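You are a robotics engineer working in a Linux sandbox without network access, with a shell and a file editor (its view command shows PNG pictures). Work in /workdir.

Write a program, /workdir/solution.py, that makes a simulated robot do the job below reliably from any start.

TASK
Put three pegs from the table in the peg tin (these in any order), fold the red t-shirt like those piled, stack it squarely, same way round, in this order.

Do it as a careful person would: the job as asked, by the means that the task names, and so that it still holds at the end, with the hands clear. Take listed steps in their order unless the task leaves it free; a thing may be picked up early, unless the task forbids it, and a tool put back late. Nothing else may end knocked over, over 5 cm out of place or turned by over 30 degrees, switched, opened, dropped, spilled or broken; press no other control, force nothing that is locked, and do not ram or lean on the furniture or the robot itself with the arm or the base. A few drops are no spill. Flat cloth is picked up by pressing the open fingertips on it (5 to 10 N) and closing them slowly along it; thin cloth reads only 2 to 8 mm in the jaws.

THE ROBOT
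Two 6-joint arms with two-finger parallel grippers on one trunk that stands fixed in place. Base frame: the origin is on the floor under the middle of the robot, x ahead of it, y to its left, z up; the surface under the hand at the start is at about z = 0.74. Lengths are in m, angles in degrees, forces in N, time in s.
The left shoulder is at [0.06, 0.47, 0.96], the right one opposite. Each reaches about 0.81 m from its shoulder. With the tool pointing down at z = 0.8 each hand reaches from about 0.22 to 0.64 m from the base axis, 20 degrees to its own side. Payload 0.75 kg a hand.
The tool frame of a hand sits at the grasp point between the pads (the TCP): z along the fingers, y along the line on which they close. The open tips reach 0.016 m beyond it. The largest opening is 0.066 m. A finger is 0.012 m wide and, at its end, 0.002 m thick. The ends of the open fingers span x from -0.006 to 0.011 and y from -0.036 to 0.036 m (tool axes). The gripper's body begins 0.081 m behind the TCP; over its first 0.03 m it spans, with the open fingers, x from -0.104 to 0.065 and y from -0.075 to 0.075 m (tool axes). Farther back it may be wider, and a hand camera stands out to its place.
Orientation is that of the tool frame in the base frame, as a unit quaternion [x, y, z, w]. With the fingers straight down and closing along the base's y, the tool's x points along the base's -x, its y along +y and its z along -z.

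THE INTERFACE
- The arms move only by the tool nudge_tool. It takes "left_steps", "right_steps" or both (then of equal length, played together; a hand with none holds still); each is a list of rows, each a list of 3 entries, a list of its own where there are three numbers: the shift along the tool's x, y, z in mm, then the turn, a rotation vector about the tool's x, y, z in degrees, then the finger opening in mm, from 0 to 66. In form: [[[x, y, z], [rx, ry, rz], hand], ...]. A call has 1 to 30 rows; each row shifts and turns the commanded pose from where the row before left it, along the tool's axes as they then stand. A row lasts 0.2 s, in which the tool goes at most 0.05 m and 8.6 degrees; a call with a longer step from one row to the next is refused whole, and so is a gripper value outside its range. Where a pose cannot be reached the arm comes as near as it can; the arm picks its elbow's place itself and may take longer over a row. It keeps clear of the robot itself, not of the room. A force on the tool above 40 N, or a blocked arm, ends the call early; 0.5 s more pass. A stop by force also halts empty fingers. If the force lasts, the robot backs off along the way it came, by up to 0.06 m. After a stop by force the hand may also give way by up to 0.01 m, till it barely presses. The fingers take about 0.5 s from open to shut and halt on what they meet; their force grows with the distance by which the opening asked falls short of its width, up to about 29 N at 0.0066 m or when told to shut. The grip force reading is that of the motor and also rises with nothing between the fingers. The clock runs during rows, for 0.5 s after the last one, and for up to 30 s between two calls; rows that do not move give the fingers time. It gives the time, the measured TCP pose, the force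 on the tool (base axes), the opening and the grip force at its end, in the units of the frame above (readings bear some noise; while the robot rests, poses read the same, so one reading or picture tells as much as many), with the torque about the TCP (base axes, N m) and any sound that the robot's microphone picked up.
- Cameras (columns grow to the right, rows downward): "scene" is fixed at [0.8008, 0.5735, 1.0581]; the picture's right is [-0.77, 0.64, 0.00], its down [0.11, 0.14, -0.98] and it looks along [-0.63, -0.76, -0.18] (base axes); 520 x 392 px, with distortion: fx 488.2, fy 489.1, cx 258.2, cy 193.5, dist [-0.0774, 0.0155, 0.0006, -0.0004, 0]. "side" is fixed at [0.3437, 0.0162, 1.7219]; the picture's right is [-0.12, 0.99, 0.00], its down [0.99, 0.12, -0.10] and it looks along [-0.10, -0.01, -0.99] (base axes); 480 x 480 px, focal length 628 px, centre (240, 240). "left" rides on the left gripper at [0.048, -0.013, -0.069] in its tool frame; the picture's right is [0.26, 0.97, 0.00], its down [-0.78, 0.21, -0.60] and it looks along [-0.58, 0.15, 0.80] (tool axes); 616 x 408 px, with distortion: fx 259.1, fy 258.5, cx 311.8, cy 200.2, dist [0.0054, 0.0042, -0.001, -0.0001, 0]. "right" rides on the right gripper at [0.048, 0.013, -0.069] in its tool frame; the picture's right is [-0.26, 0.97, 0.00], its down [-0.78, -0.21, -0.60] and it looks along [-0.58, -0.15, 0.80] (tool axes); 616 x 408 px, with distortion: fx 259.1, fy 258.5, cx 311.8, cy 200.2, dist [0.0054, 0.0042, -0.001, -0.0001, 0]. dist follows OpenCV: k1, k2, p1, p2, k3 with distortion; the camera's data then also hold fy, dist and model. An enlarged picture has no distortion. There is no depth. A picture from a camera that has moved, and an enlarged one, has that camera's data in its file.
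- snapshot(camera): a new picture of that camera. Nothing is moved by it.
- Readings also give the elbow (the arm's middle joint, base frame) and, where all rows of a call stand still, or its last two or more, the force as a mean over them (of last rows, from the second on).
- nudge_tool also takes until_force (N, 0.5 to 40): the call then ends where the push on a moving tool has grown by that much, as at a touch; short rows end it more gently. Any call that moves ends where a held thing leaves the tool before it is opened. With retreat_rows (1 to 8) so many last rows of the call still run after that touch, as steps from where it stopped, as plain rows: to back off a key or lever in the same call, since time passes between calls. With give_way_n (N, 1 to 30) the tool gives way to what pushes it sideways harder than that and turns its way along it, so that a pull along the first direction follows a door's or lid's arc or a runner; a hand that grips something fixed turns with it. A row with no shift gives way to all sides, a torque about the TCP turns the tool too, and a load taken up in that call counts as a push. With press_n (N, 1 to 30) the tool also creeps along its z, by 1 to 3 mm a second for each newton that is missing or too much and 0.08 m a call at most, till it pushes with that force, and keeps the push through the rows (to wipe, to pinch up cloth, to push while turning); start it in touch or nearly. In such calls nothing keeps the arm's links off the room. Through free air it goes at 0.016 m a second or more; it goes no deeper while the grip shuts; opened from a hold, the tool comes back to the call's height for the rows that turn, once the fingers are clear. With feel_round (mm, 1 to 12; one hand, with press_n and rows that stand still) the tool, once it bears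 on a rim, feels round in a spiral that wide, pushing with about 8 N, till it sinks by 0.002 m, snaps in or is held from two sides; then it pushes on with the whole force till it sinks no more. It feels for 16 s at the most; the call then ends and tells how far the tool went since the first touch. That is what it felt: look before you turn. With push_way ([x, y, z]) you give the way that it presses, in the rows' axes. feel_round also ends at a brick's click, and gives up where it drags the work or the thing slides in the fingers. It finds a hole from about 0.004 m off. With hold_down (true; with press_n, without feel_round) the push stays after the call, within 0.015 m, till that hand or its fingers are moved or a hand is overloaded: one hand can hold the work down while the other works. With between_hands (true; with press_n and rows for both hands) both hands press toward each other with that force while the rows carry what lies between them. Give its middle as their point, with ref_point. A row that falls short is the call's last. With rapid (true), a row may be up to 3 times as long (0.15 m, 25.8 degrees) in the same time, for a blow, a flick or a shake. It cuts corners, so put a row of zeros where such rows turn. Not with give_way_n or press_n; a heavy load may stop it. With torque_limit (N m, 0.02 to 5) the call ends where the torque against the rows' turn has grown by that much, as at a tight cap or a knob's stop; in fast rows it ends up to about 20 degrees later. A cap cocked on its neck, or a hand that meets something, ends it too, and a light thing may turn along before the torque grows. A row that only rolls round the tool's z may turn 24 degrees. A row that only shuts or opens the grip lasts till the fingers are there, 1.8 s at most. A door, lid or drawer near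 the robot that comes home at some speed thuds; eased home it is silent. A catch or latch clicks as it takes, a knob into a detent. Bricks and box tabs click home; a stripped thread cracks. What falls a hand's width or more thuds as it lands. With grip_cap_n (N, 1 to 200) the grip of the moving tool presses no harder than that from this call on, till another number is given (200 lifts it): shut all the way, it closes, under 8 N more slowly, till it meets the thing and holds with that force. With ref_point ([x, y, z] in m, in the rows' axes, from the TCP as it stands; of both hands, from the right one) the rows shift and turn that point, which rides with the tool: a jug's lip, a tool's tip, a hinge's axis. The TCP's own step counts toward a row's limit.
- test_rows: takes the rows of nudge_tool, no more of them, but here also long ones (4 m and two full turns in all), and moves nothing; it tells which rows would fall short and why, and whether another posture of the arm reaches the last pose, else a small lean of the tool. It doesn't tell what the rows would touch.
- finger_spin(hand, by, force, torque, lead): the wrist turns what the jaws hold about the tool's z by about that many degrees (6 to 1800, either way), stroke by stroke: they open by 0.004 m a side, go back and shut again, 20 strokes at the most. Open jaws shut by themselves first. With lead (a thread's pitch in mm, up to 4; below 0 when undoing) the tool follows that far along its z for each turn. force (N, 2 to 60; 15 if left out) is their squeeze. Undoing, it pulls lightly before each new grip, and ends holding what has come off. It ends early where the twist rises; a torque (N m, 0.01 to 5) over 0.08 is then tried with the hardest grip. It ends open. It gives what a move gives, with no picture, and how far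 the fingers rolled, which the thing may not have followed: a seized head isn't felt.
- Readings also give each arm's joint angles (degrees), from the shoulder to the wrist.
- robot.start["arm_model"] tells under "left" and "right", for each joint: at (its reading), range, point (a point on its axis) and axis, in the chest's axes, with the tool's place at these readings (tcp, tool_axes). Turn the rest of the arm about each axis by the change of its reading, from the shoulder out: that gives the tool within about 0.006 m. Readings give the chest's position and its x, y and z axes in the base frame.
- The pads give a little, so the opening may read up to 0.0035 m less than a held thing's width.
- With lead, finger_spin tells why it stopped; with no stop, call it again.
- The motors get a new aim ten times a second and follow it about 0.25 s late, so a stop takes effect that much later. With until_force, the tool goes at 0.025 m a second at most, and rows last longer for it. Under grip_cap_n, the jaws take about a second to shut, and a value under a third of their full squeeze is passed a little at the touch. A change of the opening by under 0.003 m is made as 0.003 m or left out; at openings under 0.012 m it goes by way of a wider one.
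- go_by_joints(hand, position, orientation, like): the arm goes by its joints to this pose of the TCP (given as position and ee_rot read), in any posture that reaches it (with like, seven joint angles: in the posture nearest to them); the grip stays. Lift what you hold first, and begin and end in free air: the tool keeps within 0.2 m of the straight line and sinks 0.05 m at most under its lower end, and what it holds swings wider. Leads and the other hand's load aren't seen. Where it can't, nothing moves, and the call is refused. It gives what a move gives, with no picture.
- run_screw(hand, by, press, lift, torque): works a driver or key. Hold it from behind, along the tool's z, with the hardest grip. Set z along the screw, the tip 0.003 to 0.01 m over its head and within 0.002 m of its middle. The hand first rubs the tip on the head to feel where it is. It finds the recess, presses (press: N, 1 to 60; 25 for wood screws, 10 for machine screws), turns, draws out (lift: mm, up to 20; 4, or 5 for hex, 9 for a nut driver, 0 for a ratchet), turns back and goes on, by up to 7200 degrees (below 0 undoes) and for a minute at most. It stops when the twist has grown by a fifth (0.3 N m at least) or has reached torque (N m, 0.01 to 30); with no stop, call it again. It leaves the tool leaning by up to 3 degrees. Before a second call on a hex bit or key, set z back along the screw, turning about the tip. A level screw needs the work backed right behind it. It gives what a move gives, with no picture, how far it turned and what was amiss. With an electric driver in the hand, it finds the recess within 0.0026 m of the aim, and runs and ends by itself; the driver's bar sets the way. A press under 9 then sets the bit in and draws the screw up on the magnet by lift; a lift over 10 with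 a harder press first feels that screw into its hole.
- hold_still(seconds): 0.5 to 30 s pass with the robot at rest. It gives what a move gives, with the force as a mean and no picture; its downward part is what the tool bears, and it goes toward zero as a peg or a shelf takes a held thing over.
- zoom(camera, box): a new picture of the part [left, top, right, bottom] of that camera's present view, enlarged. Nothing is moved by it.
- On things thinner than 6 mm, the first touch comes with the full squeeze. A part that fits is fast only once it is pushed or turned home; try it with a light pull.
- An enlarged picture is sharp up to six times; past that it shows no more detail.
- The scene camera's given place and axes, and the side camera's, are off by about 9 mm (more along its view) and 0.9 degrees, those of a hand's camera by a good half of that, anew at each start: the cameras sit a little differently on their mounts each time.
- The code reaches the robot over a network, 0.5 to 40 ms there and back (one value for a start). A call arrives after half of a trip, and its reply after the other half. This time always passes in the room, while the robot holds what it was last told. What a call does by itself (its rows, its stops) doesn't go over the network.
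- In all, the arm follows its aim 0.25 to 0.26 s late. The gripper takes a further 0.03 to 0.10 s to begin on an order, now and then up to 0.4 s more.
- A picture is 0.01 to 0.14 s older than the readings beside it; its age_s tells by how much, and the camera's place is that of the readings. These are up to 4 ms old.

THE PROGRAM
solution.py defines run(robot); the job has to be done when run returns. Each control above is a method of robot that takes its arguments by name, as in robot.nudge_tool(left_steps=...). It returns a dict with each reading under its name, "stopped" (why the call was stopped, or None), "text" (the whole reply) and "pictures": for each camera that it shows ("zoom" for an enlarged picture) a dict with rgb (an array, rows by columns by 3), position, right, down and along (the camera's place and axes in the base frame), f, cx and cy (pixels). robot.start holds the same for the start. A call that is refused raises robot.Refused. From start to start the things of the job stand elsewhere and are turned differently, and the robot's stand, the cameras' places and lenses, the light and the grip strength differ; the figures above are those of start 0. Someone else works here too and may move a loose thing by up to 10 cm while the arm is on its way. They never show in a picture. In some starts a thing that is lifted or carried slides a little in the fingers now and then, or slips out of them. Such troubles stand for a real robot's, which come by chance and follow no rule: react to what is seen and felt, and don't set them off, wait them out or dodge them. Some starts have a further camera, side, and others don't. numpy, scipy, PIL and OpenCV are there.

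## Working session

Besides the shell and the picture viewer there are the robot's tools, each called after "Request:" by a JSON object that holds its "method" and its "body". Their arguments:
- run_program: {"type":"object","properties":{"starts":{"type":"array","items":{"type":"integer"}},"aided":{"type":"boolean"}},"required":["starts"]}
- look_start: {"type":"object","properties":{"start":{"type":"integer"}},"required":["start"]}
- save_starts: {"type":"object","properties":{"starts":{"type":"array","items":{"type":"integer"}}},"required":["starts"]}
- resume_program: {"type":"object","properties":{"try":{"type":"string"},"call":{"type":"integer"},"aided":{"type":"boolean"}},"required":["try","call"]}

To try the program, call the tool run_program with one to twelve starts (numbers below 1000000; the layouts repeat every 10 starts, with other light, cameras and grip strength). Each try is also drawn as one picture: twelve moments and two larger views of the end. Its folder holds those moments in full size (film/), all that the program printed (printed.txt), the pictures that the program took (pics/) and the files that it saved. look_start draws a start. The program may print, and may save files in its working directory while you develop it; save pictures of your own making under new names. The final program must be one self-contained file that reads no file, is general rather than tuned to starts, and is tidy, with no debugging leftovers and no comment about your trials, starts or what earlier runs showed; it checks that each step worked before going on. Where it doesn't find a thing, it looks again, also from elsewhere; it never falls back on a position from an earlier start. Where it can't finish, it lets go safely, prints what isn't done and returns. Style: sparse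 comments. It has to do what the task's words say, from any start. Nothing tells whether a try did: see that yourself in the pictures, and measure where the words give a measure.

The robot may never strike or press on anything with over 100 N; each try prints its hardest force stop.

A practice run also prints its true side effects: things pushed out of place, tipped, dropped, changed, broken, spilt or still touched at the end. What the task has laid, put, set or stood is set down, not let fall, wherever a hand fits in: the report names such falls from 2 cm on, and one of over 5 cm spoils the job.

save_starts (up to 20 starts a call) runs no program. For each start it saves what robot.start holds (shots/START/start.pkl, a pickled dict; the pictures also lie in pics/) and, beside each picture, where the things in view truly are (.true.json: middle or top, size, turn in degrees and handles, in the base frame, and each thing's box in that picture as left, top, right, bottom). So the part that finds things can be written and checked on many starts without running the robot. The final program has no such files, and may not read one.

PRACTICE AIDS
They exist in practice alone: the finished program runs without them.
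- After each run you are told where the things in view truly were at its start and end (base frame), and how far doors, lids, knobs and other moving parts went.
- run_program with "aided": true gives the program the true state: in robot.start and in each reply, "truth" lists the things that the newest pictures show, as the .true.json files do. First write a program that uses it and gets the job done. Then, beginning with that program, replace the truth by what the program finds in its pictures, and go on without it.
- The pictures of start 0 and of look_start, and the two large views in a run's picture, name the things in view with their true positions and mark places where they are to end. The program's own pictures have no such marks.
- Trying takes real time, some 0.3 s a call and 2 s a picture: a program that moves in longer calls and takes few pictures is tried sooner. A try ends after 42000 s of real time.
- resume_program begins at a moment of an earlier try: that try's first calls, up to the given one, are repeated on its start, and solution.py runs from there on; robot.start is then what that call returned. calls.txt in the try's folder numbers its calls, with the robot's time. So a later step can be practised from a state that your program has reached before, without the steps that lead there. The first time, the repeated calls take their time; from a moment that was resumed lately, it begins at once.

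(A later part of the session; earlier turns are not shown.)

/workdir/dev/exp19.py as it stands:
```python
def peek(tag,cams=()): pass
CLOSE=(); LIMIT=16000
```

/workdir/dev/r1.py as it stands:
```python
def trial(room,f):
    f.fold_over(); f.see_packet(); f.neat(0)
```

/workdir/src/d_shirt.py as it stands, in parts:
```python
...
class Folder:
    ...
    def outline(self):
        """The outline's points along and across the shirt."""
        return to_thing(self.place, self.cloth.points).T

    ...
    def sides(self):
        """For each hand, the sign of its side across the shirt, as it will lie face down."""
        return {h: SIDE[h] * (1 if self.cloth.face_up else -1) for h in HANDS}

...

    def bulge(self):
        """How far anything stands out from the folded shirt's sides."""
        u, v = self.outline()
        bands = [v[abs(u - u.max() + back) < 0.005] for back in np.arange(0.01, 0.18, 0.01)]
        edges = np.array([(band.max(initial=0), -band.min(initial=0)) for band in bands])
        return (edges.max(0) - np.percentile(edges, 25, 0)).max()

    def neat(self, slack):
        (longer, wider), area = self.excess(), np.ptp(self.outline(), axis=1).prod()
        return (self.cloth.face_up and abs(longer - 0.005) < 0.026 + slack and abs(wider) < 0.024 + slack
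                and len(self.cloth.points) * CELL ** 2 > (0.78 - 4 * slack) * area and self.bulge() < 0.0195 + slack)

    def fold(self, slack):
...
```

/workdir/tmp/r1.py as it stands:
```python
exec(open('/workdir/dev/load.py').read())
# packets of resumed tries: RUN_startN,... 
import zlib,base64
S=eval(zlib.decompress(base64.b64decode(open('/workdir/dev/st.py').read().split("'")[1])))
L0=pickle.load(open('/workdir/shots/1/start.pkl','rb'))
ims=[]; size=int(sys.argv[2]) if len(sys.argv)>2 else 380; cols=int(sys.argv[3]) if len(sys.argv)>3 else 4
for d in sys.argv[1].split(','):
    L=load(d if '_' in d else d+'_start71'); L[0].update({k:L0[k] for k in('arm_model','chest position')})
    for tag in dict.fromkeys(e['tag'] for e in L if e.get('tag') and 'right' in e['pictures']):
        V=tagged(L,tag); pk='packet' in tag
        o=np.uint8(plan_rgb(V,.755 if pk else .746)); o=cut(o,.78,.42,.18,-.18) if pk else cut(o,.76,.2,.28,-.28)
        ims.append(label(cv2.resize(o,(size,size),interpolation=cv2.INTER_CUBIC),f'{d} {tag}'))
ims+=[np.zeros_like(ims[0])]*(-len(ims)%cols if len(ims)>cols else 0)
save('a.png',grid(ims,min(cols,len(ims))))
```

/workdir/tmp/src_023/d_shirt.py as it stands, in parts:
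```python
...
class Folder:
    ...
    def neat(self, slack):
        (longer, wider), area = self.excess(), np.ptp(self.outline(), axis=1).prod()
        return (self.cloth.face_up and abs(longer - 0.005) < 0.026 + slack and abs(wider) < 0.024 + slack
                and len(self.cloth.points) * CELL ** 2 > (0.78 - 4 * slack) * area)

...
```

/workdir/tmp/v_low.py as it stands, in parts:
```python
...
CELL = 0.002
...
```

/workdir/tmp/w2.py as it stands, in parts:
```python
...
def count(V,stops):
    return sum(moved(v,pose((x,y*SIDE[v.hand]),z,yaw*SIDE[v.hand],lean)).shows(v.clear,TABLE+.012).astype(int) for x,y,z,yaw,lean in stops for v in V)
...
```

Request:
{"method": "resume_program", "body": {"try": "023_start71", "call": 227}}

```text
start 71: the program ran to its end; ended at 310 s after 15 calls; force stops 0; side effects: peg tin was pushed out of place; picture: runs/029_start71/film.png
truly, at the start (base frame, m): peg middle [0.227, -0.165, 0.748], turned -128.0 degrees; peg tin top [0.693, -0.176, 0.744], turned -46.0 degrees; peg middle [0.265, -0.265, 0.748], turned 54.0 degrees; peg middle [0.33, -0.16, 0.748], turned 71.0 degrees; red t-shirt middle [0.376, 0.122, 0.773], its own corners (two of the hem, then the upper outer ends) [[0.3, 0.065, 0.742], [0.337, 0.237, 0.745], [0.393, 0.188, 0.741], [0.371, 0.101, 0.741]], the middle of its top edge [0.413, 0.178, 0.742], 18% lying open; folded yellow t-shirt middle [0.427, -0.459, 0.771], turned -95.0 degrees; folded blue t-shirt middle [0.425, -0.472, 0.75], turned -97.0 degrees; peg jaw middle [0.254, -0.263, 0.748], turned to -0.0 degrees (shut 0.0, open 17.0); peg jaw middle [0.319, -0.162, 0.748], turned to -0.0 degrees (shut 0.0, open 17.0); peg jaw middle [0.238, -0.168, 0.748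], turned to -0.0 degrees (shut 0.0, open 17.0); peg tin middle [0.693, -0.176, 0.76], turned -46.0 degrees
truly, at the end (base frame, m): peg middle [0.693, -0.298, 0.752], turned 12.0 degrees; peg tin top [0.702, -0.319, 0.744], turned -45.0 degrees; peg middle [0.731, -0.337, 0.752], turned 15.0 degrees; peg middle [0.704, -0.311, 0.752], turned -162.0 degrees; red t-shirt middle [0.595, 0.01, 0.758], its own corners (two of the hem, then the upper outer ends) [[0.64, 0.023, 0.749], [0.641, -0.009, 0.748], [0.593, -0.075, 0.775], [0.581, 0.01, 0.749]], the middle of its top edge [0.651, 0.004, 0.766], 23% lying open; folded yellow t-shirt middle [0.427, -0.459, 0.771], turned -95.0 degrees; folded blue t-shirt middle [0.425, -0.472, 0.75], turned -97.0 degrees; peg jaw middle [0.686, -0.289, 0.752], turned to -0.0 degrees (shut 0.0, open 17.0)
truly, parts that move: peg jaw turns from 0 (shut) to 17 (open) degrees: -0 at the start, -0 to -0 on the way, -0 at the end; peg jaw turns from 0 (shut) to 17 (open) degrees: -0 at the start, -0 to -0 on the way, -0 at the end; peg jaw turns from 0 (shut) to 17 (open) degrees: -0 at the start, -0 to -0 on the way, -0 at the end; peg jaw turns from 0 (shut) to 17 (open) degrees: -0 at the start, -0 to -0 on the way, -0 at the end; peg jaw turns from 0 (shut) to 17 (open) degrees: -0 at the start, -0 to -0 on the way, -0 at the end; peg jaw turns from 0 (shut) to 17 (open) degrees: -0 at the start, -0 to -0 on the way, -0 at the end; peg jaw turns from 0 (shut) to 17 (open) degrees: -0 at the start, -0 to -0 on the way, -0 at the end
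```

```bash
cd /workdir; grep -E "NEAT|Trace|REFUSED|FAILED" runs/029_start71/log.txt | cut -c1-200; python tmp/r1.py 024,026,029 420
```

```text
NEAT True [-0.009, -0.011] fill 0.83 True bulge 0.01
```

View /workdir/tmp/a.png

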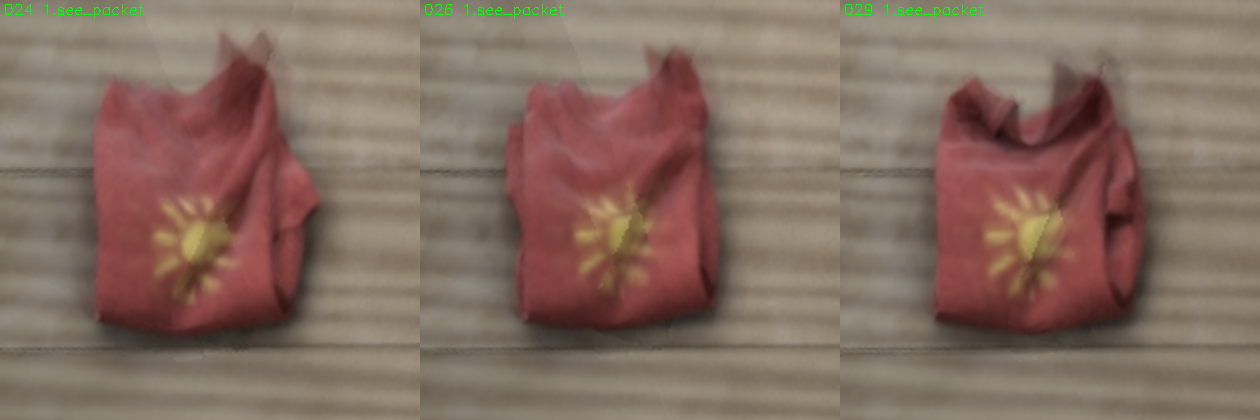

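```bash
cd /workdir && cp src/d_shirt.py tmp/d_swerve.py && cp tmp/src_023/d_shirt.py src/d_shirt.py && python - <<'EOF'
p='/workdir/src/d_shirt.py'; s=open(p).read()
def rep(a,b):
    global s
    assert s.count(a)==1,a; s=s.replace(a,b)
rep('''    def neat(self, slack):
''','''    def bulge(self):
        """How far anything stands out from the folded shirt's sides."""
        u, v = self.outline()
        bands = [v[abs(u - u.max() + back) < 0.005] for back in np.arange(0.01, 0.18, 0.01)]
        edges = np.array([(band.max(initial=0), -band.min(initial=0)) for band in bands])
        return (edges.max(0) - np.percentile(edges, 25, 0)).max()

    def neat(self, slack):
''')
rep("""                and len(self.cloth.points) * CELL ** 2 > (0.78 - 4 * slack) * area)""","""                and self.bulge() < 0.0195 + slack
                and len(self.cloth.points) * CELL ** 2 > (0.78 - 4 * slack) * area)""")
open(p,'w').write(s)
EOF
diff -r tmp/src_023 src; awk 'length>116{print FILENAME": "FNR": "length}' src/*.py; bash dev/build.sh dev/exp19.py; (timeout 400 python dev/fake.py 43 | tail -4) & (timeout 400 python dev/fake.py 46 | tail -4) & wait; grep -A1 "push<" runs/fake43/log.txt | grep "^     [lr]" | head -12 | cut -c1-90
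```

```text
diff -r tmp/src_023/c_pegs.py src/c_pegs.py
18c18
<         self.skew, self.push_height = np.zeros(3), 0.0095
---
>         self.skew, self.push_height = np.zeros(3), 0.0085
400,402c400,401
<         high = [0.005]
<         for outward in np.diff([body.arm[hand].radius(p[:2] - 0.2 * np.radians(p[4:])) for p in poses]):
<             high.append(np.clip(0.3 * (high[-1] + outward), -0.003, 0.002))
---
>         reach = np.array([body.arm[hand].radius(p[:2] - 0.2 * np.radians(p[4:])) for p in poses])
>         high = np.r_[0.005, 0.0027 * np.clip(np.diff(reach) / 0.008, -1, 1) - 0.02 * (reach[1:] - 0.43)]
404c403,404
<             lag = body.lag(hand) + high[part[0] - 1] * UP
---
>             lag = body.lag(hand)
>             lag[2] = 0.55 * max(lag[2] + high[part[0] - 1], -0.003)
406,407c406,407
<                 if body.now["stopped"]:
<                     self.push_height = min(self.push_height + 0.0025, 0.0145)
---
>                 if body.now["stopped"] and body.at(hand)[2] < TABLE + 0.008:
>                     self.push_height = min(self.push_height + 0.0025, 0.0135)
diff -r tmp/src_023/d_shirt.py src/d_shirt.py
532a533,539
>     def bulge(self):
>         """How far anything stands out from the folded shirt's sides."""
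>         u, v = self.outline()
>         bands = [v[abs(u - u.max() + back) < 0.005] for back in np.arange(0.01, 0.18, 0.01)]
>         edges = np.array([(band.max(initial=0), -band.min(initial=0)) for band in bands])
>         return (edges.max(0) - np.percentile(edges, 25, 0)).max()
> 
535a543
>                 and self.bulge() < 0.0195 + slack
Done.
43 sim 358.0 real 61 cloth [-0.113 -0.093] [0.113 0.093] pegs in 3
Done.
46 sim 363.0 real 62 cloth [-0.113 -0.093] [0.113 0.093] pegs in 3
     l [0.3, 0.3, 1.05] [0.0, 0.0, -0.0] e [0.0, 0.0, 0.0] F [-0.7, 0.6, 0.4] w 66.0 
     r [0.429, -0.519, 0.748] [85.0, 2.0, 22.0] e [0.0, 0.0, 0.0] F [-0.7, -0.4, 0.5] w 66
     r [0.44, -0.467, 0.75] [89.0, 0.0, 22.0] e [0.0, 0.0, 0.0] F [-0.7, -0.4, 0.5] w 66.0
     r [0.451, -0.4, 0.746] [97.0, -3.0, 22.0] e [0.0, 0.0, 0.0] F [-0.7, -0.4, 0.5] w 66.
     r [0.453, -0.332, 0.747] [105.0, -6.0, 21.0] e [0.0, 0.0, 0.0] F [-0.7, -0.4, 0.5] w 
     r [0.45, -0.297, 0.747] [109.0, -7.0, 21.0] e [0.0, 0.0, 0.0] F [-0.7, -0.4, 0.5] w 6
     r [0.453, -0.337, 0.857] [109.0, -7.0, 21.0] e [0.0, 0.0, 0.0] F [-0.7, -0.4, 0.5] w 
     l [0.3, 0.3, 1.05] [0.0, 0.0, -0.0] e [0.0, 0.0, 0.0] F [-0.7, 0.6, 0.4] w 66.0 
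     r [0.45, -0.319, 0.748] [109.0, -7.0, 21.0] e [0.0, 0.0, 0.0] F [-0.7, -0.4, 0.5] w 6
     r [0.44, -0.283, 0.751] [110.0, -8.0, 21.0] e [0.0, 0.0, 0.0] F [-0.7, -0.4, 0.5] w 6
     r [0.432, -0.25, 0.747] [113.0, -9.0, 20.0] e [0.0, 0.0, 0.0] F [-0.7, -0.4, 0.5] w 6
     r [0.422, -0.217, 0.748] [116.0, -10.0, 20.0] e [0.0, 0.0, 0.0] F [-0.7, -0.4, 0.5] w
```

```bash
cd /workdir && ls src && wc -l src/*.py && ls runs | tail -20
```

```text
a_core.py
b_vision.py
c_pegs.py
d_shirt.py
e_run.py
  328 src/a_core.py
  364 src/b_vision.py
  436 src/c_pegs.py
  632 src/d_shirt.py
   44 src/e_run.py
 1804 total
fake36
fake4
fake40
fake41
fake42
fake43
fake44
fake45
fake46
fake47
fake48
fake49
fake5
fake50
fake51
fake6
fake7
fake8
fake9
fakeR
```

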